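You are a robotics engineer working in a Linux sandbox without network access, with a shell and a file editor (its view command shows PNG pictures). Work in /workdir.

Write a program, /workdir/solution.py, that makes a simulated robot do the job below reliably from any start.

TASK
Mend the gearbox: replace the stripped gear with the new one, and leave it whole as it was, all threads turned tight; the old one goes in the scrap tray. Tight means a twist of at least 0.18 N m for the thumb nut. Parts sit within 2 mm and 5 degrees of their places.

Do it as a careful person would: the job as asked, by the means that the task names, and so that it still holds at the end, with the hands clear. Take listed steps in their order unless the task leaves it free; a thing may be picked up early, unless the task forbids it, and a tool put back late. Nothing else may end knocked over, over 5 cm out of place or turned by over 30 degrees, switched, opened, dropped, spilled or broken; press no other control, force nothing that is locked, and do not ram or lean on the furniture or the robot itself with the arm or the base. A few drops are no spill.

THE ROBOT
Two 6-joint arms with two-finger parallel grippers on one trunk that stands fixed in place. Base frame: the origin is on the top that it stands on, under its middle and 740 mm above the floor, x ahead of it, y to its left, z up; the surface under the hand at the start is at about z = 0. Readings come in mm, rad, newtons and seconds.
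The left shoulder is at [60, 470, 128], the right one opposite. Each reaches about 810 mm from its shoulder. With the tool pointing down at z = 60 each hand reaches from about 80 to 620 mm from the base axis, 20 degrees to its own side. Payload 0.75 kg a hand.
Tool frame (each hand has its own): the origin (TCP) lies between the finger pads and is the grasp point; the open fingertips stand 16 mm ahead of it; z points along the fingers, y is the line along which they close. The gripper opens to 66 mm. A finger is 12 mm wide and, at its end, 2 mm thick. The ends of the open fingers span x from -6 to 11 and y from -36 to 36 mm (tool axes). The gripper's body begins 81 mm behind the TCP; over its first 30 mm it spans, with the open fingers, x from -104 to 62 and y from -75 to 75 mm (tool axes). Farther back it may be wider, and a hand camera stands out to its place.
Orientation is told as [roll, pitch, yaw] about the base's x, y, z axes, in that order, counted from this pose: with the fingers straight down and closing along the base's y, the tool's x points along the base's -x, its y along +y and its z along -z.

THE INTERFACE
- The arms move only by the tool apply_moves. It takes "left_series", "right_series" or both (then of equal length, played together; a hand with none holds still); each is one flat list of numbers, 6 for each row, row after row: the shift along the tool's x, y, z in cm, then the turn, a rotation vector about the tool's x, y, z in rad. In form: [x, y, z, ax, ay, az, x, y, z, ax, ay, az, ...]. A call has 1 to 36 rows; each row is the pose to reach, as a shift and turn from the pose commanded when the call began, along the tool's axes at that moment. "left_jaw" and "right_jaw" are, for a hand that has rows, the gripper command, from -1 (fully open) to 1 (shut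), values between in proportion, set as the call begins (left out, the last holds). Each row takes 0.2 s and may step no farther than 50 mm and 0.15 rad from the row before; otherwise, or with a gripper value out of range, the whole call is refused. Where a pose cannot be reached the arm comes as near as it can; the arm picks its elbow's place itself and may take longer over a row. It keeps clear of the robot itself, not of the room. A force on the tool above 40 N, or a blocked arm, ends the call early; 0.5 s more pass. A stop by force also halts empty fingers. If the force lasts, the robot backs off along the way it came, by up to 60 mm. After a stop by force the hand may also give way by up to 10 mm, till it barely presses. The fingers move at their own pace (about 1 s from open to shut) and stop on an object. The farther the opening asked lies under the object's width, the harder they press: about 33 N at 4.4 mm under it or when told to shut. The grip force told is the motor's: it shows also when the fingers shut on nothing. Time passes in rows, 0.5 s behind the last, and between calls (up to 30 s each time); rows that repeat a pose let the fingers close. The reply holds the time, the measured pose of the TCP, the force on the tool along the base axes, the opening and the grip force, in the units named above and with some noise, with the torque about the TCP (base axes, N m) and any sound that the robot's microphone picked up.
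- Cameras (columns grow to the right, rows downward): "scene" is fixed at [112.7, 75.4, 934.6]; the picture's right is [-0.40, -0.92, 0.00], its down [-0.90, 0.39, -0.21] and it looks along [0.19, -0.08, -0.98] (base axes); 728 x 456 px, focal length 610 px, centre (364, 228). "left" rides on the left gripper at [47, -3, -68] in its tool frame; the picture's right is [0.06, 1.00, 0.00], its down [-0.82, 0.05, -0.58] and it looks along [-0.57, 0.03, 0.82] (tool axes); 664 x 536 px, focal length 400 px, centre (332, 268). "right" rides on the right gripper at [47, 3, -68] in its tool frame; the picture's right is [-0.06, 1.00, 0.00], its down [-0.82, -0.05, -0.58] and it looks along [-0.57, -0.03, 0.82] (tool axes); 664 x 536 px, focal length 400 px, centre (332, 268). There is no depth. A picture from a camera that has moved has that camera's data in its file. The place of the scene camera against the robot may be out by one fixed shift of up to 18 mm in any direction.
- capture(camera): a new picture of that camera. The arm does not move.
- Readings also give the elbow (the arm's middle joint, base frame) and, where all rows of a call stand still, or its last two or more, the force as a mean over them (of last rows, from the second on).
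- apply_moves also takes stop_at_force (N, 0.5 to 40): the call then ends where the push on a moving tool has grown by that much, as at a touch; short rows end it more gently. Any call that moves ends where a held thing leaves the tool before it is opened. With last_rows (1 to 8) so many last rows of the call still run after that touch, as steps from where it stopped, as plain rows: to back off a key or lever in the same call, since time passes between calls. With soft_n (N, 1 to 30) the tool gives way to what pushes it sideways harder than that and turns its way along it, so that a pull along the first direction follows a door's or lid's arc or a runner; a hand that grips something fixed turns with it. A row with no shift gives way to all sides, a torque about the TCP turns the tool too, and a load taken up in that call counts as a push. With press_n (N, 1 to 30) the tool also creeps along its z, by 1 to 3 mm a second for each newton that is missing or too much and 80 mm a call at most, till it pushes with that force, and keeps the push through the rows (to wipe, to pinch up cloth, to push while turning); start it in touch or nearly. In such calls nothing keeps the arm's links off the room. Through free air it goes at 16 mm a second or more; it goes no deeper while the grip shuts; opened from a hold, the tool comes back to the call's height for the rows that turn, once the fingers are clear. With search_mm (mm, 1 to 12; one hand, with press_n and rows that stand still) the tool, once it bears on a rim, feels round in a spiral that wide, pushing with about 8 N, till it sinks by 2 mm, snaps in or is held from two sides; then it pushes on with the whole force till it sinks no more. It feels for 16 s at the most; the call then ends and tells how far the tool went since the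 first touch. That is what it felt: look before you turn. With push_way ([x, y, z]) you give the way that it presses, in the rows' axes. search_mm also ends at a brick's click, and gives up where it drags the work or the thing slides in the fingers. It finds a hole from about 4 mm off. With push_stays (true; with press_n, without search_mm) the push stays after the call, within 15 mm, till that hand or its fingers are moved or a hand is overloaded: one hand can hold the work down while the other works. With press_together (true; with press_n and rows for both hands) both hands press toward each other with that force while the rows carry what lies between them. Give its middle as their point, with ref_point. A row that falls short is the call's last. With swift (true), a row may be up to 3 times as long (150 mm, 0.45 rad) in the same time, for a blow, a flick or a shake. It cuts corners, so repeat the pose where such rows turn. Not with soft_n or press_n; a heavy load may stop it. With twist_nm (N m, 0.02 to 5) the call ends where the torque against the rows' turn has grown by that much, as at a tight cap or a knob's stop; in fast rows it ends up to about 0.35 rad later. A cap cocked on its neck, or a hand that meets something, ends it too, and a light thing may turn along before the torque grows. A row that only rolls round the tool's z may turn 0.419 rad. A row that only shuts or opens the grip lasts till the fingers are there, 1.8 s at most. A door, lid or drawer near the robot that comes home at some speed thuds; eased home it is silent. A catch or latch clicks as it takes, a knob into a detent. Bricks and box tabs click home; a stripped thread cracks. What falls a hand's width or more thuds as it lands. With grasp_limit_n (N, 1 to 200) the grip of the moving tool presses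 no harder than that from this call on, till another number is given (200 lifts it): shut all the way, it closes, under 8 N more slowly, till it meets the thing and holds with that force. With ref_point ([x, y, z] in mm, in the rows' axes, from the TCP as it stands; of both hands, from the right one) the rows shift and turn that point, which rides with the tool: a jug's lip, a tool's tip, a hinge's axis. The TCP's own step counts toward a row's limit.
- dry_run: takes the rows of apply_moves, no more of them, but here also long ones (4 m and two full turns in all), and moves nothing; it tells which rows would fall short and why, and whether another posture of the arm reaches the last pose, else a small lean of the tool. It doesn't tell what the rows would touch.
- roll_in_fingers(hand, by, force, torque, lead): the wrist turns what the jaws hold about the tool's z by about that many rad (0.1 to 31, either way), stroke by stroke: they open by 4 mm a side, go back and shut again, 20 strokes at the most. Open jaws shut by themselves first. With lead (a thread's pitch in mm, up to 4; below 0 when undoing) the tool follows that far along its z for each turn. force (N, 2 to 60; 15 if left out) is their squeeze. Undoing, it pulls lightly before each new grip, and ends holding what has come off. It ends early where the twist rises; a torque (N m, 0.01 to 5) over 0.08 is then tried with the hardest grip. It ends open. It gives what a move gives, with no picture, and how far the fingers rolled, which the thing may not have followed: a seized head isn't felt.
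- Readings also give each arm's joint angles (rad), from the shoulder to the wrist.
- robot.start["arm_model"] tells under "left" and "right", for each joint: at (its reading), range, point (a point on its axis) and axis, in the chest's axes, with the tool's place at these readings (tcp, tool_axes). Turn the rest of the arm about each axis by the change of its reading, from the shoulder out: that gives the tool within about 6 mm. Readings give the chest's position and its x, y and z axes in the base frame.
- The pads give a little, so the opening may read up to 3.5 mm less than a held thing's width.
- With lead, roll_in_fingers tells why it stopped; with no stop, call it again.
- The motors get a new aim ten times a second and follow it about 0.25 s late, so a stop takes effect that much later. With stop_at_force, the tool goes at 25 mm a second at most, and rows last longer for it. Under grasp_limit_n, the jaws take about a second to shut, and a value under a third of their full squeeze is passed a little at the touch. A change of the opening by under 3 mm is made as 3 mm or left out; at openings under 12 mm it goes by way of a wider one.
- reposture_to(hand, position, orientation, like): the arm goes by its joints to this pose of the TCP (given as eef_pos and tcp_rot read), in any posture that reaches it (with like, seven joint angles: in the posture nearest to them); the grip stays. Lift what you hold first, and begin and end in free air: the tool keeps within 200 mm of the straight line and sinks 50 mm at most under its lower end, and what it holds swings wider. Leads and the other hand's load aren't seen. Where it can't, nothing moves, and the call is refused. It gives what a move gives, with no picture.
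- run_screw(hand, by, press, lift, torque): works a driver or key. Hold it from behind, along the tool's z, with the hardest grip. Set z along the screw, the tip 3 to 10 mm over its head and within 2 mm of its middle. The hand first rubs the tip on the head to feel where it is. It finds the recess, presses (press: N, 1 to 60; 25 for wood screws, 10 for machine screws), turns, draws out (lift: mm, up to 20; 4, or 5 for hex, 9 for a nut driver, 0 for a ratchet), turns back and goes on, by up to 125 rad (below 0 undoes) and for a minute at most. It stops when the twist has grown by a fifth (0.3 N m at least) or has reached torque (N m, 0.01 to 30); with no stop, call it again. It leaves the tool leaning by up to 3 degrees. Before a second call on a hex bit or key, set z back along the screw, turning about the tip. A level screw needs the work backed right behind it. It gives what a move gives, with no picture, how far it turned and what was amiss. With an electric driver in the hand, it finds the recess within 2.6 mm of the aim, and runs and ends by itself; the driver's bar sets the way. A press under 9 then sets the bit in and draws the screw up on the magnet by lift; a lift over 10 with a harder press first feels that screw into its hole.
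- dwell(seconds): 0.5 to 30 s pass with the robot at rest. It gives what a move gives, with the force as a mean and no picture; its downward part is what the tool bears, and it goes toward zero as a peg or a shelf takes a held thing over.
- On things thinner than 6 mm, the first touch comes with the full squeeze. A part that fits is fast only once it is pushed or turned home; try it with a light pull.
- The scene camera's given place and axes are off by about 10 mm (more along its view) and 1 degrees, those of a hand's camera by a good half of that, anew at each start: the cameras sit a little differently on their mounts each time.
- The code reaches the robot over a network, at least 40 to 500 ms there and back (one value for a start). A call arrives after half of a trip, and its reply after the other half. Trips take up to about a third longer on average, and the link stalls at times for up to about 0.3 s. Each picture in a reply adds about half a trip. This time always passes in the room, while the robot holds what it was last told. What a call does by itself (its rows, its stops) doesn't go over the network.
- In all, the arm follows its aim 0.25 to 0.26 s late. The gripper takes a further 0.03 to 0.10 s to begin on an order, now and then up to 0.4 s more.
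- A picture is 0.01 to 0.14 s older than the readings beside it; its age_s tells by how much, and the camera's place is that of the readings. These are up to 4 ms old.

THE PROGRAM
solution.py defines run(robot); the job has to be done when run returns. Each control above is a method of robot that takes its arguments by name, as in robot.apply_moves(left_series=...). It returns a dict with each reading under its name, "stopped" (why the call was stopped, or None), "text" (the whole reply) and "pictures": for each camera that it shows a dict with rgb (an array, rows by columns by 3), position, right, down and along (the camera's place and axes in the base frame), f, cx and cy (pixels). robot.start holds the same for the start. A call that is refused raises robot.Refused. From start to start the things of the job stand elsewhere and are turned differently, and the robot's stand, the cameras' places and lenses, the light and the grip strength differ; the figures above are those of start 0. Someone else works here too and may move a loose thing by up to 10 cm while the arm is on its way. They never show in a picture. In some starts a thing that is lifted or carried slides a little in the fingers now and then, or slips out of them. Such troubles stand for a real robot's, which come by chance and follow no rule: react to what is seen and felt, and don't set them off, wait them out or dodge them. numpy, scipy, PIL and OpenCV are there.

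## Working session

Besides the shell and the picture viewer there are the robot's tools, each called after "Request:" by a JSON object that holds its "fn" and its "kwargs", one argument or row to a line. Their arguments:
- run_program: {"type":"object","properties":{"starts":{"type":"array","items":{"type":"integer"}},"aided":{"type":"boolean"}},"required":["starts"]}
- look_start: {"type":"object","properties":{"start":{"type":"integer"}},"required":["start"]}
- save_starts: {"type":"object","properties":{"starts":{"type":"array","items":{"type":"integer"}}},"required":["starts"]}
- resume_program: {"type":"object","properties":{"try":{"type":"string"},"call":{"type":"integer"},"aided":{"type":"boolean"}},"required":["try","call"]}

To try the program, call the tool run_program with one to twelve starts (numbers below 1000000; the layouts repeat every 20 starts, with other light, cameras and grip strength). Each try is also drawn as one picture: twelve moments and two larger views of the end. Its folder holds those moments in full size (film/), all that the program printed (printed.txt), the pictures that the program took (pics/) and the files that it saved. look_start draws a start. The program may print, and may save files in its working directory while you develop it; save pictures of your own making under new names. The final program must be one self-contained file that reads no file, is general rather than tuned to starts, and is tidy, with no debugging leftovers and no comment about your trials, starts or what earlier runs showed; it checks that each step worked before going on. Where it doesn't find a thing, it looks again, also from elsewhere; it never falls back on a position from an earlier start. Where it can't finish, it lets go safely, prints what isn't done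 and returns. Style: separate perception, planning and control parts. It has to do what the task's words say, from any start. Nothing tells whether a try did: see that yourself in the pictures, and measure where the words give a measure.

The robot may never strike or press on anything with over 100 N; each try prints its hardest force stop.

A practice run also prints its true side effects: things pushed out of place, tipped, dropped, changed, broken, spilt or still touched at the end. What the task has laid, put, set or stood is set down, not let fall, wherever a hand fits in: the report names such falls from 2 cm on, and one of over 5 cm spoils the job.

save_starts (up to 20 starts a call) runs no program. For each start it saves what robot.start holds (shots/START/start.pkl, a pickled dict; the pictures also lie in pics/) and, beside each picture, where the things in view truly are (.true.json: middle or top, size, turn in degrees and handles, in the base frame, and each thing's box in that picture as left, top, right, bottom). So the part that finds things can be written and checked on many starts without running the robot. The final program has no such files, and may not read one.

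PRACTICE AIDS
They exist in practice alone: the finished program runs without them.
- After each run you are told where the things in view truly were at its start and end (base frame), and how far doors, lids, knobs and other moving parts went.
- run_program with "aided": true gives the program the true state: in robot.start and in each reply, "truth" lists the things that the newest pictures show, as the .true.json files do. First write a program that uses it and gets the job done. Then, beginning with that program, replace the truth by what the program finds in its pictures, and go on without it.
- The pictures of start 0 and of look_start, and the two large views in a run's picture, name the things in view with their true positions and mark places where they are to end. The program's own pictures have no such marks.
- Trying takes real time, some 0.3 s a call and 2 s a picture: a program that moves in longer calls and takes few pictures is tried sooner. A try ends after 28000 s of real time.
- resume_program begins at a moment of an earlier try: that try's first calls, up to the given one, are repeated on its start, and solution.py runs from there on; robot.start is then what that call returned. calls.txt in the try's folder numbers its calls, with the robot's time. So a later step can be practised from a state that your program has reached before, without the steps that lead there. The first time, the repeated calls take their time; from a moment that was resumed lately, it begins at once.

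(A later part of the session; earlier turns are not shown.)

```bash
cd /workdir; cat src/10_head.py src/20_shapes.py src/25_things.py
```

```text
"""Mend the gearbox: swap the stripped gear for the new one and close the box again.

Lengths are in mm and angles in rad. A pose is a 4x4 matrix; a small change of
pose is a 6-vector (shift, then rotation vector).

  Geometry     poses and the arm's kinematics
  Perception   shapes of the things, edge fitting, self-calibration, search by colour
  Control      moves that allow for sag and friction, the gripper, threads
  Planning     which hand, which grasp, where to lay a part
  Job          the steps in their order, each one checked
"""
from contextlib import suppress
from copy import copy
from dataclasses import dataclass
from functools import cached_property, lru_cache
from itertools import product

import cv2
import numpy as np
from scipy.spatial.transform import Rotation


# =====================================================================
# Geometry
# =====================================================================

SIDES = ("left", "right")
X, Y, Z = np.eye(3)
TOOL_DOWN = np.diag([-1.0, 1.0, -1.0])


def unit(v):
    return v / np.linalg.norm(v, axis=-1, keepdims=True)


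def wrapped(angle):
    return (angle + np.pi) % (2 * np.pi) - np.pi


def turn(vector):
    """Rotation matrix of a rotation vector."""
    return cv2.Rodrigues(np.asarray(vector, float))[0]


def turn_vector(matrix):
    return Rotation.from_matrix(matrix).as_rotvec()


def turn_onto(a, b):
    """The least rotation that takes direction a to direction b."""
    axis = np.cross(a, b)
    size = np.linalg.norm(axis)
    if size < 1e-9:
        return np.eye(3) if np.dot(a, b) > 0 else turn(np.pi * X)
    return turn(axis / size * np.arctan2(size, np.dot(a, b)))


def pose(place=(0, 0, 0), axes=np.eye(3)):
    matrix = np.eye(4)
    matrix[:3, :3], matrix[:3, 3] = axes, place
    return matrix


def flat_pose(x, y, z=0.0, yaw=0.0):
    return pose((x, y, z), turn(yaw * Z))


def inverse(matrix):
    return pose(-matrix[:3, :3].T @ matrix[:3, 3], matrix[:3, :3].T)


def carry(matrix, points):
    """Points taken through a pose."""
    return np.asarray(points, float) @ matrix[:3, :3].T + matrix[:3, 3]


def shifted(matrix, shift):
    return pose(matrix[:3, 3] + shift, matrix[:3, :3])


def at_height(matrix, z):
    return shifted(matrix, (z - matrix[2, 3]) * Z)


def change(step):
    """The pose that stands for a small change."""
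    return pose(step[:3], turn(step[3:]))


def change_between(old, new):
    """The small change, along old's own axes, that leads from old to new."""
    relative = inverse(old) @ new
    return np.r_[relative[:3, 3], turn_vector(relative[:3, :3])]


def adjoint(matrix):
    """Takes a small change from a pose's own axes to those that it is given in."""
    axes = matrix[:3, :3]
    return np.block([[axes, np.cross(matrix[:3, 3], axes.T).T], [np.zeros((3, 3)), axes]])


def pose_numbers(tool):
    """A tool's pose as the robot tells it: place, then roll, pitch and yaw."""
    return np.r_[tool[:3, 3], Rotation.from_matrix(tool[:3, :3] @ TOOL_DOWN.T).as_euler("xyz")]


def numbered_pose(values):
    return pose(values[:3], Rotation.from_euler("xyz", values[3:]).as_matrix() @ TOOL_DOWN)


def read_pose(reply, side):
    return numbered_pose(np.r_[reply[side + "_eef_pos"], reply[side + "_tcp_rot"]])


def spread(*sigmas):
    return np.diag(np.square(np.asarray(sigmas, float)))


def yaw_of(matrix):
    return np.arctan2(matrix[1, 0], matrix[0, 0])


def turned_like(matrix, other):
    """A pose turned about its own z until its y points as nearly as can be along the other's."""
    x, y, _ = other[:3, 1] @ matrix[:3, :3]
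    return matrix @ flat_pose(0, 0, 0, np.arctan2(-x, y))


def tilt_of(matrix):
    return np.arccos(np.clip(matrix[2, 2], -1, 1))


def levelled(matrix):
    return flat_pose(*matrix[:3, 3], yaw_of(matrix))


class Chain:
    """Kinematics of one arm as its motors tell it."""

    def __init__(self, model, chest):
        self.used = [j for j, axis in enumerate(model["axis"]) if any(axis)]
        self.axes = unit(np.array(model["axis"], float)[self.used])
        self.points = np.array(model["point"], float)[self.used] + chest
        self.at = np.array(model["at"], float)[self.used]
        self.limits = np.array(model["range"], float)[self.used]
        tool_axes = Rotation.from_matrix(np.array(model["tool_axes"]).T).as_matrix()
        self.tool = pose(np.array(model["tcp"]) + chest, tool_axes)
        self.shoulder = self.points[1]
        self.roll_way = np.sign(self.axes[5] @ self.tool[:3, 2])
        self.wrist_length = np.linalg.norm(self.tool[:3, 3] - self.points[4])

    def forward(self, joints):
        """The tool's pose, and how it moves (shift, turn; base axes) with each joint."""
        link, axes, points = np.eye(4), [], []
        for axis, point, angle in zip(self.axes, self.points, joints - self.at):
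            axes.append(link[:3, :3] @ axis)
            points.append(link[:3, :3] @ point + link[:3, 3])
            rotation = turn(axis * angle)
            link = link @ pose(point - rotation @ point, rotation)
        tool = link @ self.tool
        return tool, np.c_[np.cross(axes, tool[:3, 3] - np.array(points)), axes].T

    def wrist(self, tool):
        return tool[:3, 3] - self.wrist_length * tool[:3, 2]

    def stretch(self, tool):
        return np.linalg.norm(self.wrist(tool) - self.shoulder)

    def solve(self, target, seed):
        """Joint angles near seed that give the target pose, or come closest."""
        joints = np.array(seed, float)
        for _ in range(40):
            tool, rates = self.forward(joints)
            miss = np.r_[target[:3, 3] - tool[:3, 3], 200 * turn_vector(target[:3, :3] @ tool[:3, :3].T)]
            if np.abs(miss).max() < 0.01:
                break
            rates[3:] *= 200
            step = np.linalg.solve(rates.T @ rates + 4 * np.eye(6), rates.T @ miss)
            joints += step * min(1.0, 0.3 / np.abs(step).max())
        return joints

    def posture(self, target):
        """Joint angles for a target pose: elbow up, the wrist bent its usual way, each roll within half a turn."""
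        seed = self.at.copy()
        now, wanted = (self.points[4] - self.shoulder)[:2], (self.wrist(target) - self.shoulder)[:2]
        seed[0] += self.axes[0, 2] * wrapped(np.arctan2(wanted[1], wanted[0]) - np.arctan2(now[1], now[0]))
        tool, rates = self.forward(seed)
        seed[5] += np.sign(rates[5, 5]) * wrapped(yaw_of(target) - yaw_of(tool))
        joints = self.solve(target, seed)
        if joints[4] < 0:
            joints = self.solve(target, joints * (1, 1, 1, 1, -1, 1) + (0, 0, 0, np.pi, 0, np.pi))
        joints[3:] = wrapped(joints[3:])
        return joints


# =====================================================================
# Perception: shapes
# =====================================================================
# A shape gives points on its edges with their directions, as seen from an eye. It tells which
# points it hides, and how far points are outside it. All is in the frame of the thing it belongs to.

NO_EDGES = np.zeros((0, 3)), np.zeros((0, 3))


def joined(edges):
    edges = [NO_EDGES] + list(edges)
    return np.vstack([e[0] for e in edges]), np.vstack([e[1] for e in edges])


def segment(a, b, gap):
    a, b = np.asarray(a, float), np.asarray(b, float)
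    count = max(1, int(np.linalg.norm(b - a) / gap))
    share = (np.arange(count)[:, None] + 0.5) / count
    return a + share * (b - a), np.tile(unit(b - a), (count, 1))


def circle(middle, radius, gap):
    angles = np.linspace(0, 2 * np.pi, max(12, int(2 * np.pi * radius / gap)), endpoint=False)
    outward = np.c_[np.cos(angles), np.sin(angles), np.zeros_like(angles)]
    return np.asarray(middle) + radius * outward, np.cross(Z, outward)


def teeth(middle, count, root, tip, root_width, tip_width):
    """The outline of a toothed wheel that has a tooth along x."""
    pitch, found = 2 * np.pi / count, []
    corners = [(root, -root_width / 2, 0), (tip, -tip_width / 2, 0), (tip, tip_width / 2, 0), (root, root_width / 2, 0)]
    corners.append(turn(pitch * Z) @ corners[0])
    points, ways = joined(segment(a, b, 1.5) for a, b in zip(corners, corners[1:]))
    for k in range(count):
        rotation = turn(k * pitch * Z).T
        found.append((points @ rotation + middle, ways @ rotation))
    return joined(found)


def slab_span(eye, rays, low, high):
    """Where rays from the eye enter and leave the space between two bounds."""
    rays = np.where(np.abs(rays) < 1e-9, 1e-9, rays)
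    a, b = (low - eye) / rays, (high - eye) / rays
    return np.minimum(a, b), np.maximum(a, b)


class Lines:
    """Edges that look the same from everywhere and hide nothing."""

    def __init__(self, *edges):
        self.fixed = joined(edges)

    def edges(self, eye):
        return self.fixed

    def hides(self, eye, points):
        return np.zeros(len(points), bool)

    def gaps(self, points):
        return np.full(len(points), np.inf)


class Faces(Lines):
    """The edges of the underside or those of the top, as the eye is below or above a height."""

    def __init__(self, under, over, height):
        self.under, self.over, self.height = under, over, height

    def edges(self, eye):
        return (self.over if eye[2] > self.height else self.under).edges(eye)


class Block:
    """A box, with rounded edges if radius is given. With shown false it only hides."""

    def __init__(self, low, high, radius=0.0, shown=True):
        self.low, self.high = np.array(low, float), np.array(high, float)
        self.radius, self.shown = radius, shown

    def edges(self, eye):
        if not self.shown:
            return NO_EDGES
        bounds = {-1: self.low + self.radius, 1: self.high - self.radius}
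        found = []
        for along, b, c in ((0, 1, 2), (1, 2, 0), (2, 0, 1)):
            for side_b, side_c in ((-1, -1), (-1, 1), (1, -1), (1, 1)):
                start = bounds[-1].copy()
                start[b], start[c] = bounds[side_b][b], bounds[side_c][c]
                end = start.copy()
                end[along] = bounds[1][along]
                view = eye - start
                faces_seen = int(view[b] * side_b > self.radius) + int(view[c] * side_c > self.radius)
                if faces_seen == 1 or (faces_seen == 2 and not self.radius):
                    outward = np.zeros(3)
                    outward[b], outward[c] = side_b * abs(view[c]), side_c * abs(view[b])
                    bulge = self.radius * unit(outward)
                    found.append(segment(start + bulge, end + bulge, 3.0))
        return joined(found)

    def hides(self, eye, points):
        inset = 0.6 + 0.5 * self.radius
        enter, leave = slab_span(eye, points - eye, self.low + inset, self.high - inset)
        enter, leave = enter.max(1), leave.min(1)
        return (enter < leave) & (enter < 1) & (leave > 0)

    def gaps(self, points):
        return np.maximum(self.low - points, points - self.high).max(1)


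class Rod:
    """An upright cylinder. shown names its edges that can be seen: top, foot, sides."""

    def __init__(self, x, y, radius, bottom, top, shown=("top", "sides")):
        self.middle, self.radius = np.array([x, y, 0.0]), radius
        self.bottom, self.top, self.shown = bottom, top, shown

    def edges(self, eye):
        found = []
        if "top" in self.shown:
            found.append(circle(self.middle + self.top * Z, self.radius, 1.5))
        if "foot" in self.shown:
            found.append(circle(self.middle + self.bottom * Z, self.radius, 1.5))
        away = (eye - self.middle)[:2]
        if "sides" in self.shown and np.linalg.norm(away) > 1.5 * self.radius:
            half = np.arccos(self.radius / np.linalg.norm(away))
            for angle in np.arctan2(away[1], away[0]) + np.array([-half, half]):
                foot = self.middle + self.radius * np.array([np.cos(angle), np.sin(angle), 0])
                found.append(segment(foot + self.bottom * Z, foot + self.top * Z, 1.5))
        return joined(found)

    def hides(self, eye, points):
        rays, away = points - eye, (eye - self.middle)[:2]
        a, b = (rays[:, :2] ** 2).sum(1) + 1e-9, rays[:, :2] @ away
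        square = b * b - a * (away @ away - (self.radius - 0.3) ** 2)
        root = np.sqrt(np.maximum(square, 0))
        enter, leave = slab_span(eye[2], rays[:, 2], self.bottom + 0.3, self.top - 0.3)
        enter, leave = np.maximum(enter, (-b - root) / a), np.minimum(leave, (root - b) / a)
        return (square > 0) & (enter < leave) & (enter < 1) & (leave > 0)

    def gaps(self, points):
        x, y, z = (points - self.middle).T
        return np.maximum(np.hypot(x, y) - self.radius, np.maximum(self.bottom - z, z - self.top))


class Placed:
    """Shapes set at a pose. With shown false they only hide."""

    def __init__(self, shapes, where, shown=True):
        self.shapes, self.where, self.back, self.shown = shapes, where, inverse(where), shown

    def edges(self, eye):
        if not self.shown:
            return NO_EDGES
        points, ways = joined(shape.edges(carry(self.back, eye)) for shape in self.shapes)
        return carry(self.where, points), ways @ self.where[:3, :3].T

    def hides(self, eye, points):
        eye, points = carry(self.back, eye), carry(self.back, points)
        return np.any([shape.hides(eye, points) for shape in self.shapes], axis=0)

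    def gaps(self, points):
        points = carry(self.back, points)
        return np.min([shape.gaps(points) for shape in self.shapes], axis=0)



# =====================================================================
# Perception: the things of the job
# =====================================================================
# The gearbox's frame lies on the table under the middle of its bar, x along the bar
# toward the winch drum. A loose part's frame is at the middle of its underside.

BOARD_TOP, HOUSING_TOP, POST_TOP, PIN_TOP, STUD_TOP = 10.0, 46.0, 85.0, 95.6, 105.0
PINS, BOSS_TOPS, STUDS = (-39.0, 0.0, 39.0), (46.4, 54.4, 62.4), (-94.0, 94.0)
THREAD_PITCH, THREAD_LENGTH = 1.0, 6.0
TRAY_FLOOR, TRAY_RIM = 4.0, 26.0
FINGERTIP = 16.0


def dots(xs, ys):
    return np.array(list(product(xs, ys)), float)


def rings(*radii):
    return np.vstack([circle((0, 0, 0), radius, radius / 3)[0][:, :2] for radius in radii])


def square(half, count):
    points = dots(*[np.linspace(-half, half, count + 1)] * 2)
    return points[np.abs(points).max(1) == half]


def lifted(points, z):
    return np.c_[points, np.full(len(points), z)]


@dataclass(eq=False)
class Kind:
    """What things of one sort have in common."""
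    shapes: list                # the outline as seen from afar
    face: tuple                 # a height, and points there that have the thing's colour
    around: np.ndarray          # points beside it that do not
    size: tuple = (0, 0, 0)     # half length, half width, height
    detail: list = None         # the outline as seen from close by
    teeth: int = 0              # of a round thing
    tip_height: float = 0.0     # of the fingertips over its underside, in a grasp
    width: float = 0.0          # the opening that the gripper reads on it, from above
    rim_width: float = 0.0      # and on its broadest part
    share: float = 0.6          # how much of its outline must lie on edges for a fit to count
    lean: float = 0.03          # how far it may well lean where it lies
    waist: float = 4.0          # the height of the middle of its broadest part
    walls: list = None          # of a hollow thing

    def middle_of(self, where):
        return carry(where, self.waist * Z)

    @cached_property
    def wire(self):
        """Some sixty points on its edges all round, and their directions."""
        points, ways = joined(shape.edges(1000 * way) for shape in self.shapes for way in (Z, -Z))
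        kept = np.unique(points.round(1), axis=0, return_index=True)[1]
        kept = np.sort(kept)[np.linspace(0, len(kept) - 1, 64).astype(int)]
        return points[kept], ways[kept]


def gear_kind(width, share):
    body = [Rod(0, 0, 31.7, 0, 6, shown=()), Rod(0, 0, 10.8, 6, 20, shown=()),
            Lines(*(circle((0, 0, z), 3.15, 0.8) for z in (0, 20)))]
    plain = Faces(*(Lines(circle((0, 0, z), 30.3, 1.5)) for z in (0, 6)), 3)
    toothed = Faces(*(Lines(teeth((0, 0, z), 40, 28.15, 31.4, 2.9, 1.25)) for z in (0, 6)), 3)
    return Kind(body + [plain], (6, rings(19, 25)), rings(40), (31.5, 31.5, 20), body + [toothed],
                teeth=40, tip_height=8.0, width=width, rim_width=59.0, share=share, lean=0.12, waist=3.0)


GEARS = PINION_GEAR, HUB_GEAR, WORN_GEAR = gear_kind(15.9, 0.65), gear_kind(17.8, 0.65), gear_kind(15.9, 0.45)
COLLAR = [Rod(0, 0, 6.3, 0, 4, shown=("top", "foot", "sides")), Lines(*(circle((0, 0, z), 3.2, 0.7) for z in (0, 14)))]
NUT = Kind(COLLAR + [Rod(0, 0, 12.25, 4, 14, shown=("top", "foot", "sides"))], (14, rings(6, 9)), rings(20),
           (12.5, 12.5, 14),
           COLLAR + [Rod(0, 0, 12.0, 4, 14, shown=()), Lines(*(teeth((0, 0, z), 24, 11.8, 12.5, 2.2, 0.8) for z in (4, 14)))],
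           teeth=24, tip_height=3.5, width=23.7, rim_width=23.7, share=0.7, lean=0.004, waist=9.0)
BAR = Kind([Block((-108, -15, 0), (108, 15, 8)),
            Lines(*(circle((x, 0, z), 3.35, 1.5) for x in PINS + STUDS for z in (0, 8)))],
           (8, dots(range(-102, 103, 17), (-9, 9))),
           np.vstack([dots(range(-90, 91, 30), (-25, 25)), dots((-118, 118), (-8, -3, 3, 8))]), (108, 15, 8),
           tip_height=1.5, width=29.6, share=0.8)
TRAY = Kind([Block((-50, -50, 0), (50, 50, TRAY_RIM), radius=1.0)], (TRAY_RIM, square(41, 4)), square(64, 6),
            (50, 50, TRAY_RIM), share=0.75,
            walls=[Placed([Block((45, -50, 0), (50, 50, TRAY_RIM))], flat_pose(0, 0, 0, k * np.pi / 2)) for k in range(4)])

HOUSING = [
    Block((-113.2, -52.1, BOARD_TOP), (113.2, 52.1, HOUSING_TOP), radius=4.8),
    Block((-55, 25, BOARD_TOP), (-23, 86, 56), shown=False),
    Block((110, -18, BOARD_TOP), (134, 18, 44), shown=False),
    *(Rod(x, 0, 8.3, HOUSING_TOP, POST_TOP, shown=("sides",)) for x in STUDS),
    *(Rod(x, 0, 3.3, POST_TOP, STUD_TOP - 1, shown=()) for x in STUDS),
    *(Rod(x, 0, 5.75, HOUSING_TOP, top) for x, top in zip(PINS, BOSS_TOPS)),
    *(Rod(x, 0, 3.3, HOUSING_TOP, PIN_TOP - 2, shown=()) for x in PINS),
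    Lines(*(circle((x, 0, STUD_TOP), 2.1, 1.0) for x in STUDS), *(circle((x, 0, PIN_TOP), 1.6, 1.0) for x in PINS)),
]
HOUSING_COLOURS = [
    ("grey", HOUSING_TOP, dots((-105, -90, -75, 75, 90, 105), (-44, -32, 32, 44))),
    ("not grey", HOUSING_TOP, np.vstack([dots((-100, -75, 0, 25, 50, 75, 100), (-68, 68)), dots((-130, 130), (-45, -35, 35, 45))])),
]

# Straight stretches of a finger's outline in the tool frame, y counted from its inner face.
FINGER_EDGES = np.array([[[13.63, 14.43, -12.65], [8.84, 3.79, 11.55]],
                         [[6.40, 0.05, 16.00], [0.00, 0.00, 16.00]],
                         [[-4.34, 0.68, 9.35], [-19.80, 4.96, -32.60]]])
FINGER_COVER = np.array([[8.5, -0.3, 17], [-2, -0.3, 17], [-25, 6.0, -45], [-5, 90, -45], [21, 90, -28], [17, 22, -28]])


def on_both_fingers(points, opening):
    return [(points + (0, opening / 2, 0)) * (1, side, 1) for side in (-1, 1)]


def finger_shapes(opening):
    return [Lines(*(segment(a, b, 1.2) for finger in on_both_fingers(FINGER_EDGES, opening) for a, b in finger))]


@lru_cache
def hand_points(width, opening):
    """Points that fill the room which a hand needs round a thing, and the margin that each should keep."""
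    fingers = [(x, side * y, FINGERTIP - back) for back in np.arange(0, 96, 4.0) for side in (-1, 1)
               for x in np.linspace(-2 - 0.37 * back, 8 + 0.2 * back, 3 + int(back / 12))
               for y in np.linspace(width / 2, opening / 2 + 2 + 0.43 * back, 3 + int(back / 15))]
    body = [lifted(dots(np.linspace(-104, 62, 15), np.linspace(-75, 75, 14)), -81)]
    body += [lifted(square(1, 10) * (83, 75) - (21, 0), z) for z in range(-96, -200, -15)]
    body += [lifted(dots(range(30, 67, 9), range(-24, 25, 12)), z) for z in (-60, -72)]
    points = np.vstack([fingers] + body)
    return points, np.where(np.arange(len(points)) < len(fingers), 3.0, 12.0)


@dataclass(eq=False)
class Part:
    """A thing of the job. It is seated in the gearbox, lies at a place, or is held with a grip."""
    name: str
    kind: Kind
    colour: str
    seat: np.ndarray = None     # where it belongs, in the gearbox's frame
    seated: bool = False
    place: np.ndarray = None    # where it was last seen lying, in the base frame
    grip: np.ndarray = None     # how it is held, in the tool frame
    lost: bool = False          # place only tells where to begin the search
    astray: bool = False        # it has fallen, or lies in a way that it was not laid

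    @property
    def face(self):
        return (self.colour, *self.kind.face)

    def colours(self, ground):
        """Its pattern of colours when it lies on this ground."""
        return [self.face, (ground, self.kind.face[0], self.kind.around)]
```

```bash
cd /workdir; cat src/30_fit.py
```

```text
# =====================================================================
# Perception: pictures, search by colour, fitting shapes to edges
# =====================================================================

# Ranges of log(red / green), log(blue / green) and log(brightness), taken against the board.
COLOURS = {
    "green": ((-0.11, 0.09), (-0.09, 0.09), (-1.0, 0.6)),
    "grey": ((0.11, 0.33), (-0.04, 0.24), (-0.5, 9)),
    "white": ((0.11, 0.33), (-0.04, 0.24), (0.25, 9)),
    "wood": ((0.27, 0.52), (-0.33, -0.07), (0.0, 9)),
    "red": ((0.55, 9), (-0.25, 0.3), (-9, 9)),
    "blue": ((-9, 0.15), (0.28, 9), (-9, 9)),
    "brass": ((0.15, 0.7), (-9, -0.34), (-9, 9)),
}


class Picture:
    def __init__(self, data, side=None, joints=None):
        self.side, self.joints = side, joints
        self.rgb = np.asarray(data["rgb"], np.uint8)
        self.focal, self.middle = data["f"], np.array([data["cx"], data["cy"]]) - 0.5
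        axes = np.array([data["right"], data["down"], data["along"]], float).T
        self.camera = pose(data["position"], Rotation.from_matrix(axes).as_matrix())
        self.tones = cv2.GaussianBlur(np.sqrt(self.rgb.astype(np.float32) / 255), (0, 0), 0.7)
        self.open = np.ones(self.rgb.shape[:2], np.uint8)

    def pixels(self, points):
        """Pixels of points in the camera's frame."""
        return points[..., :2] / np.maximum(points[..., 2:], 1.0) * self.focal + self.middle

    def cover_fingers(self, mount, opening):
        for outline in on_both_fingers(FINGER_COVER, opening):
            corners = self.pixels(carry(inverse(mount), outline))
            cv2.fillPoly(self.open, [corners.round().astype(np.int32)], 0)
        self.open = cv2.erode(self.open, np.ones((7, 7), np.uint8))

    def uncovered(self):
        whole = copy(self)
        whole.open = np.ones_like(self.open)
        return whole

    def shows(self, points):
        """Which points, in the camera's frame, fall on an uncovered part of the picture."""
        spots = self.pixels(points).round().astype(int)
        inside = (points[:, 2] > 20) & np.all((spots > 3) & (spots < np.array(self.open.shape[::-1]) - 4), axis=1)
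        inside[inside] = self.open[spots[inside, 1], spots[inside, 0]] > 0
        return inside

    @cached_property
    def tints(self):
        """Each pixel's colour against that of the green board, which takes out light and colour cast."""
        red, green, blue = np.log(cv2.GaussianBlur(self.rgb, (0, 0), 1.0).astype(np.float32) + 4).transpose(2, 0, 1)
        tints = np.dstack([red - green, blue - green, np.maximum(np.maximum(red, green), blue)])
        board = (red < green - 0.04) & (blue < green + 0.05) & (red + blue < 2 * green - 0.14) & (green > 3.5)
        board &= self.open > 0
        usual = (-0.19, -0.1, np.median(tints[..., 2][self.open > 0]) - 0.3)
        return tints - np.float32(np.median(tints[board], axis=0) if board.sum() > 3000 else usual)

    def colour_at(self, name, points, unseen):
        """How well points in the base frame match a colour ("red", "not red", "red or blue"), from 0 to 1."""
        ahead = carry(inverse(self.camera), points.reshape(-1, 3))
        shown = self.shows(ahead)
        columns, rows = self.pixels(ahead[shown]).round().astype(int).T
        tints, match = self.tints[rows, columns], 0
        for low, high in (np.transpose(COLOURS[word]) for word in name.split() if word in COLOURS):
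            inside = np.minimum(tints - low, high - tints) / (0.05, 0.05, 0.25) + 0.5
            match = np.maximum(match, np.clip(inside, 0, 1).prod(1))
        if name.endswith("glare"):
            match = np.maximum(match, self.rgb[rows, columns, :2].min(1) > 245)
        values = np.full(len(ahead), unseen, np.float32)
        values[shown] = 1 - match if name.startswith("not") else match
        return values.reshape(points.shape[:-1])

    @cached_property
    def edge_gaps(self):
        """For each of eight directions, how far each pixel is from an edge that runs that way."""
        smooth = cv2.GaussianBlur(self.tones, (0, 0), 1.0)
        slopes = np.array([cv2.Sobel(smooth, cv2.CV_32F, *order) for order in ((1, 0), (0, 1))])
        strongest = (slopes ** 2).sum(0).argmax(-1)
        across, down = np.take_along_axis(slopes, strongest[None, ..., None], -1)[..., 0]
        edges = cv2.Canny(np.int16(1000 * across), np.int16(1000 * down), 45, 80, L2gradient=True) > 0
        way = np.arctan2(across, -down)
        return np.array([cv2.distanceTransform(np.uint8(~edges | (np.abs(np.sin(way - k * np.pi / 8)) > 0.4)),
                                               cv2.DIST_L2, 3) for k in range(8)])

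    def edges_across(self, spots, ways, reach):
        """Offsets and strengths of the edges met when going across each spot's way."""
        normals = ways[:, ::-1] * (1, -1)
        offsets = np.arange(-reach - 1, reach + 1.1, 0.5)
        profile = 0
        for along in (-1.2, 0, 1.2):
            track = ((spots + along * ways)[:, None] + offsets[:, None] * normals[:, None]).astype(np.float32)
            profile = profile + cv2.remap(self.tones, track[..., 0], track[..., 1], cv2.INTER_CUBIC,
                                          borderMode=cv2.BORDER_REPLICATE) / 3
        slope = profile[:, 2:] - profile[:, :-2]
        grey = slope.mean(2, keepdims=True)
        slope = np.sqrt(grey[..., 0] ** 2 + 4 * ((slope - grey) ** 2).sum(2))
        before, here, after = slope[:, :-2], slope[:, 1:-1], slope[:, 2:]
        peak = (here > before) & (here >= after)
        exact = offsets[2:-2] + 0.25 * (before - after) / np.minimum(before - 2 * here + after, -1e-9)
        return normals, np.where(peak, exact, 0), peak * (here ** 2 / (here ** 2 + 0.02 ** 2)) ** 2


def level_grid(xs, ys, z):
    return np.stack(np.broadcast_arrays(xs[:, None], ys[None, :], z), axis=-1).astype(float)


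def search_colours(picture, colours, near, reach, turns=(0.0,), cell=3.0, count=3):
    """The level poses, within reach of near, at which a pattern of colours matches best; with their scores."""
    margin = int(max(np.linalg.norm(points, axis=1).max() for _, _, points in colours) / cell) + 1
    half = int(reach / cell)
    steps, size = cell * np.arange(-half - margin, half + margin + 1), 2 * half + 1
    layers = [picture.colour_at(name, level_grid(near[0, 3] + steps, near[1, 3] + steps, near[2, 3] + z), 0.25)
              for name, z, _ in colours]
    yaws = yaw_of(near) + np.asarray(turns)
    scores = np.ones((len(yaws), size, size), np.float32)
    for score, yaw in zip(scores, yaws):
        for layer, (_, _, points) in zip(layers, colours):
            corners = (points @ turn(yaw * Z)[:2, :2].T / cell).round().astype(int) + margin
            score *= sum(layer[i:i + size, j:j + size] for i, j in corners) / len(corners)
    best = cv2.GaussianBlur(scores.max(0), (0, 0), 0.8) ** (1 / len(colours))
    found, apart = [], int(20 / cell)
    for _ in range(count):
        i, j = np.unravel_index(best.argmax(), best.shape)
        place = near[:3, 3] + cell * np.array([i - half, j - half, 0])
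        found.append((flat_pose(*place, yaws[scores[:, i, j].argmax()]), best[i, j]))
        best[max(i - apart, 0):i + apart, max(j - apart, 0):j + apart] = 0
    return found


def likeness(pictures, part, places, axes, width):
    """How well a part matches the pictures' edges and colours at each of many poses, given by its waist."""
    def placed(points):
        return places[:, None] + (points - part.kind.waist * Z) @ axes.transpose(0, 2, 1)

    points, ways = part.kind.wire
    outline, further = placed(points), placed(points + ways)
    inner, outer = (placed(lifted(flat, part.kind.waist)) for flat in (part.kind.face[1][::2], part.kind.around[::2]))
    total, weight = 0, 0.4
    for picture in pictures:
        back = inverse(picture.camera)
        ahead = carry(back, outline)
        shown = picture.shows(ahead.reshape(-1, 3)).reshape(ahead.shape[:2])
        spots = picture.pixels(ahead[shown])
        along = picture.pixels(carry(back, further[shown])) - spots
        way = np.round(np.arctan2(along[:, 1], along[:, 0]) * 8 / np.pi).astype(int) % 8
        columns, rows = spots.round().astype(int).T
        near = np.zeros(shown.shape)
        near[shown] = np.exp(-(picture.edge_gaps[way, rows, columns] * ahead[shown, 2] / picture.focal / width) ** 2)
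        colour = picture.colour_at(part.colour, inner, 0.5).mean(1)
        colour *= 1 - 0.6 * picture.colour_at(part.colour, outer, 0.5).mean(1)
        total, weight = total + near.mean(1) * colour, weight + shown.mean(1)
    return total / weight


def search_poses(pictures, part, places, axes, random):
    """Improve the best of many guessed poses by trial and error; give those that differ, the best first."""
    swing, tries = 1 / np.array(part.kind.size)[[1, 0, 0]], 30
    for width, kept in ((6, 400), (4, 200), (3, 100), (2, 60), (1.5, 40), (1.2, 40)):
        scores = likeness(pictures, part, places, axes, width).reshape(-1, tries)
        best = np.argsort(-scores.max(1))[:kept]
        scores, best = scores.max(1)[best], best * tries + scores.argmax(1)[best]
        winners, tries = list(zip(places[best], axes[best], scores)), min(30, 4800 // kept)
        steps = random.normal(size=(kept, tries, 6)) * width * random.random((kept, tries, 1))
        steps[:, 0] = 0
        steps = steps.reshape(-1, 6)
        places = np.repeat(places[best], tries, 0) + steps[:, :3] * (1, 1, 2)
        axes = np.repeat(axes[best], tries, 0) @ Rotation.from_rotvec(steps[:, 3:] * swing).as_matrix()
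    found = []
    for place, turned, score in winners:
        if score > 0.16 and all(np.linalg.norm(place - part.kind.middle_of(other)) > 15 for other in found):
            found.append(pose(place, turned) @ pose(-part.kind.waist * Z))
    return found


def plain_underside(picture, seen, others):
    """Above zero if a gear that is taken to show its underside is plain about its bore; below, if a hub stands there."""
    eye, points = inverse(seen)[:3, 3], lifted(rings(6.5, 8, 9.5, 11, 12.5), 0)
    points = carry(seen, points[~np.any([shape.hides(eye, points) for shape in others], axis=0)])
    columns, rows = picture.pixels(points[picture.shows(points)]).round().astype(int).T
    return 0.07 - np.std(picture.tints[rows, columns, 2]) if eye[2] < 0 and len(rows) > 20 else 0.0


@dataclass
class Fit:
    seen: np.ndarray     # the thing's pose in the camera's frame
    doubt: np.ndarray    # its covariance, along the thing's own axes
    share: float         # the share of its visible outline that lies on edges
    count: int           # how many points of the outline are visible
    cost: float          # how far it lies from what was expected (squared, in sigmas)

    @property
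    def merit(self):
        return self.share - 0.002 * self.cost


def visible_edges(picture, shapes, seen):
    eye = inverse(seen)[:3, 3]
    points, ways = joined(shape.edges(eye) for shape in shapes)
    keep = picture.shows(carry(seen, points))
    points, ways = points[keep], ways[keep]
    keep = ~np.any([shape.hides(eye, points) for shape in shapes], axis=0)
    return points[keep], ways[keep]


def pixel_rates(picture, seen, points, normals):
    """How fast each point moves along its normal in the picture as the pose changes."""
    ahead = carry(seen, points)
    pull = np.c_[normals, -(normals * ahead[:, :2]).sum(1) / ahead[:, 2]] * picture.focal / ahead[:, 2:]
    pull = pull @ seen[:3, :3]
    return np.c_[pull, np.cross(points, pull)]


def refine(picture, shapes, expected, doubt, start, widths):
    """Draw the outline onto nearby edges, looking less far in each round."""
    seen, belief, clutter = start, np.linalg.inv(doubt), 0.15
    for width in widths:
        points, ways = visible_edges(picture, shapes, seen)
        if len(points) < 12:
            return Fit(expected, doubt, 0.0, 0, 0.0)
        spots = picture.pixels(carry(seen, points))
        ways = unit(picture.pixels(carry(seen, points + 0.01 * ways)) - spots + 1e-9)
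        normals, offsets, strengths = picture.edges_across(spots, ways, int(2.5 * width + 2))
        rates = pixel_rates(picture, seen, points, normals)
        gone, step = change_between(expected, seen), np.zeros(6)
        for _ in range(4):
            misses = offsets - (rates @ step)[:, None]
            votes = strengths * np.exp(-0.5 * (misses / width) ** 2)
            total = votes.sum(1) + clutter
            weights, pulls = votes.sum(1) / total, (votes * misses).sum(1) / total
            noise = 4 * width ** 2
            information = (rates.T * weights) @ rates / noise + belief
            step += np.linalg.solve(information, rates.T @ pulls / noise - belief @ (gone + step))
        seen = seen @ change(step)
    gone = change_between(expected, seen)
    return Fit(seen, np.linalg.inv(information), weights.mean() * (1 + clutter), len(points), gone @ belief @ gone)


def fit_shapes(picture, shapes, expected, doubt):
    """Best fit of the shapes near an expected pose; where that is vague, from several beginnings."""
    points, _ = visible_edges(picture, shapes, expected)
    if len(points) < 12:
        return Fit(expected, doubt, 0.0, 0, 0.0)
    root = np.linalg.cholesky(doubt)
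    rates = np.vstack([pixel_rates(picture, expected, points, np.tile(way, (len(points), 1))) for way in np.eye(2)])
    _, sizes, modes = np.linalg.svd(rates @ root / np.sqrt(len(points)), full_matrices=False)
    steps = [np.zeros(6)]
    for size, mode in zip(sizes[:3], modes[:3]):
        if size > 5:
            steps = [step + root @ mode * far for step in steps for far in (0, -1.5, 1.5)]
    widest = np.clip(0.8 * np.linalg.norm(sizes), 3, 12)
    widths = [w for w in (12, 8, 5.5, 4, 2.5, 1.5) if w <= widest + 1]
    fits = [refine(picture, shapes, expected, doubt, expected @ change(step), widths) for step in steps]
    best = max(fits, key=lambda fit: fit.merit)
    return refine(picture, shapes, expected, doubt, best.seen, (1.5, 1, 1))


def fit_thing(picture, kind, expected, doubt, others=()):
    """Fit a thing by its plain outline and then, if it is close enough, by its teeth."""
    fit = fit_shapes(picture, kind.shapes + list(others), expected, doubt)
    if not kind.teeth or not fit.count or np.linalg.norm(fit.seen[:3, 3]) > 6 * kind.size[0] + 70:
        return fit
    doubt = doubt + spread(0, 0, 0, 0, 0, 1)
    starts = [fit.seen @ flat_pose(0, 0, 0, phase * 2 * np.pi / kind.teeth) for phase in (-0.25, 0, 0.25, 0.5)]
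    fits = [refine(picture, kind.detail + list(others), expected, doubt, start, (3, 2, 1.5, 1, 1)) for start in starts]
    return max(fits, key=lambda fit: fit.merit)


# =====================================================================
# Perception: self-calibration
# =====================================================================

class Calibration:
    """Kalman filter over what the readings get wrong, and over the gearbox's place.

    For each arm it holds the joints' offsets, a shift of its foot, the camera's seat
    on the hand, and a small wobble of the hand that fades as the arm moves on.
    """
    OFFSETS, FOOT, SEAT, WOBBLE = slice(0, 6), slice(6, 9), slice(9, 15), slice(15, 21)
    WOBBLE_SIGMAS = [0.3] * 3 + [0.002] * 3
    ARM_SIGMAS = ([0.015, 0.015, 0.015, 0.035, 0.035, 0.05] + [3.0] * 3
                  + [4.0, 4.0, 6.5] + [0.007] * 3 + WOBBLE_SIGMAS)
    GEARBOX = slice(42, 45)

    def __init__(self, chains, mounts):
        self.chains, self.mounts = chains, mounts
        self.slots = {side: slice(21 * k, 21 * k + 21) for k, side in enumerate(chains)}
        self.state = np.zeros(45)
        self.doubt = spread(*self.ARM_SIGMAS, *self.ARM_SIGMAS, 100, 100, 1)

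    def tool(self, side, joints, state=None):
        """Where the tool truly is at these readings."""
        own = (self.state if state is None else state)[self.slots[side]]
        tool, _ = self.chains[side].forward(joints + own[self.OFFSETS])
        return shifted(tool, own[self.FOOT]) @ change(own[self.WOBBLE])

    def joints(self, side, tool, seed=None):
        """The readings at which the tool truly has this pose."""
        own, chain = self.state[self.slots[side]], self.chains[side]
        target = shifted(tool @ inverse(change(own[self.WOBBLE])), -own[self.FOOT])
        true = chain.posture(target) if seed is None else chain.solve(target, seed + own[self.OFFSETS])
        return true - own[self.OFFSETS]

    def mount(self, side, state=None):
        """The camera's pose in the tool frame."""
        own = (self.state if state is None else state)[self.slots[side]]
        return self.mounts[side] @ change(own[self.SEAT])

    def camera(self, side, joints, state=None):
        return self.tool(side, joints, state) @ self.mount(side, state)

    def gearbox(self, state=None):
        x, y, yaw = (self.state if state is None else state)[self.GEARBOX]
        return flat_pose(x, y, 0, yaw)

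    def put_gearbox(self, where):
        self.state[self.GEARBOX] = where[0, 3], where[1, 3], yaw_of(where)

    def gearbox_moved(self, sigma):
        self.doubt[self.GEARBOX, self.GEARBOX] += spread(sigma, sigma, sigma / 100)

    def arm_moved(self, side, distance):
        index = np.arange(45)[self.slots[side]][self.WOBBLE]
        kept = np.exp(-distance / 150)
        self.state[index] *= kept
        self.doubt[index] *= kept
        self.doubt[:, index] *= kept
        self.doubt[index, index] += (1 - kept ** 2) * np.square(self.WOBBLE_SIGMAS)

    def _rates(self, predict, state):
        here = predict(state)
        return np.array([change_between(here, predict(state + step)) / 1e-4 for step in 1e-4 * np.eye(45)]).T

    def expect(self, predict):
        """The pose that predict(state) gives, and its covariance."""
        rates = self._rates(predict, self.state)
        return predict(self.state), rates @ self.doubt @ rates.T + spread(*[0.03] * 3, *[2e-4] * 3)

    def learn(self, predict, expected_doubt, fit):
        """Take in a fit that was made with expect(predict) as its prior."""
        state = self.state
        for _ in range(3):
            rates = self._rates(predict, state)
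            doubt = rates @ self.doubt @ rates.T + spread(*[0.03] * 3, *[2e-4] * 3)
            gain = self.doubt @ rates.T @ np.linalg.inv(doubt)
            state = self.state + gain @ (change_between(predict(state), fit.seen) + rates @ (state - self.state))
        news = np.linalg.inv(fit.doubt) - np.linalg.inv(expected_doubt)
        self.state = state
        self.doubt = self.doubt - gain @ (doubt - np.linalg.inv(np.linalg.inv(doubt) + news)) @ gain.T
        self.doubt = (self.doubt + self.doubt.T) / 2
```

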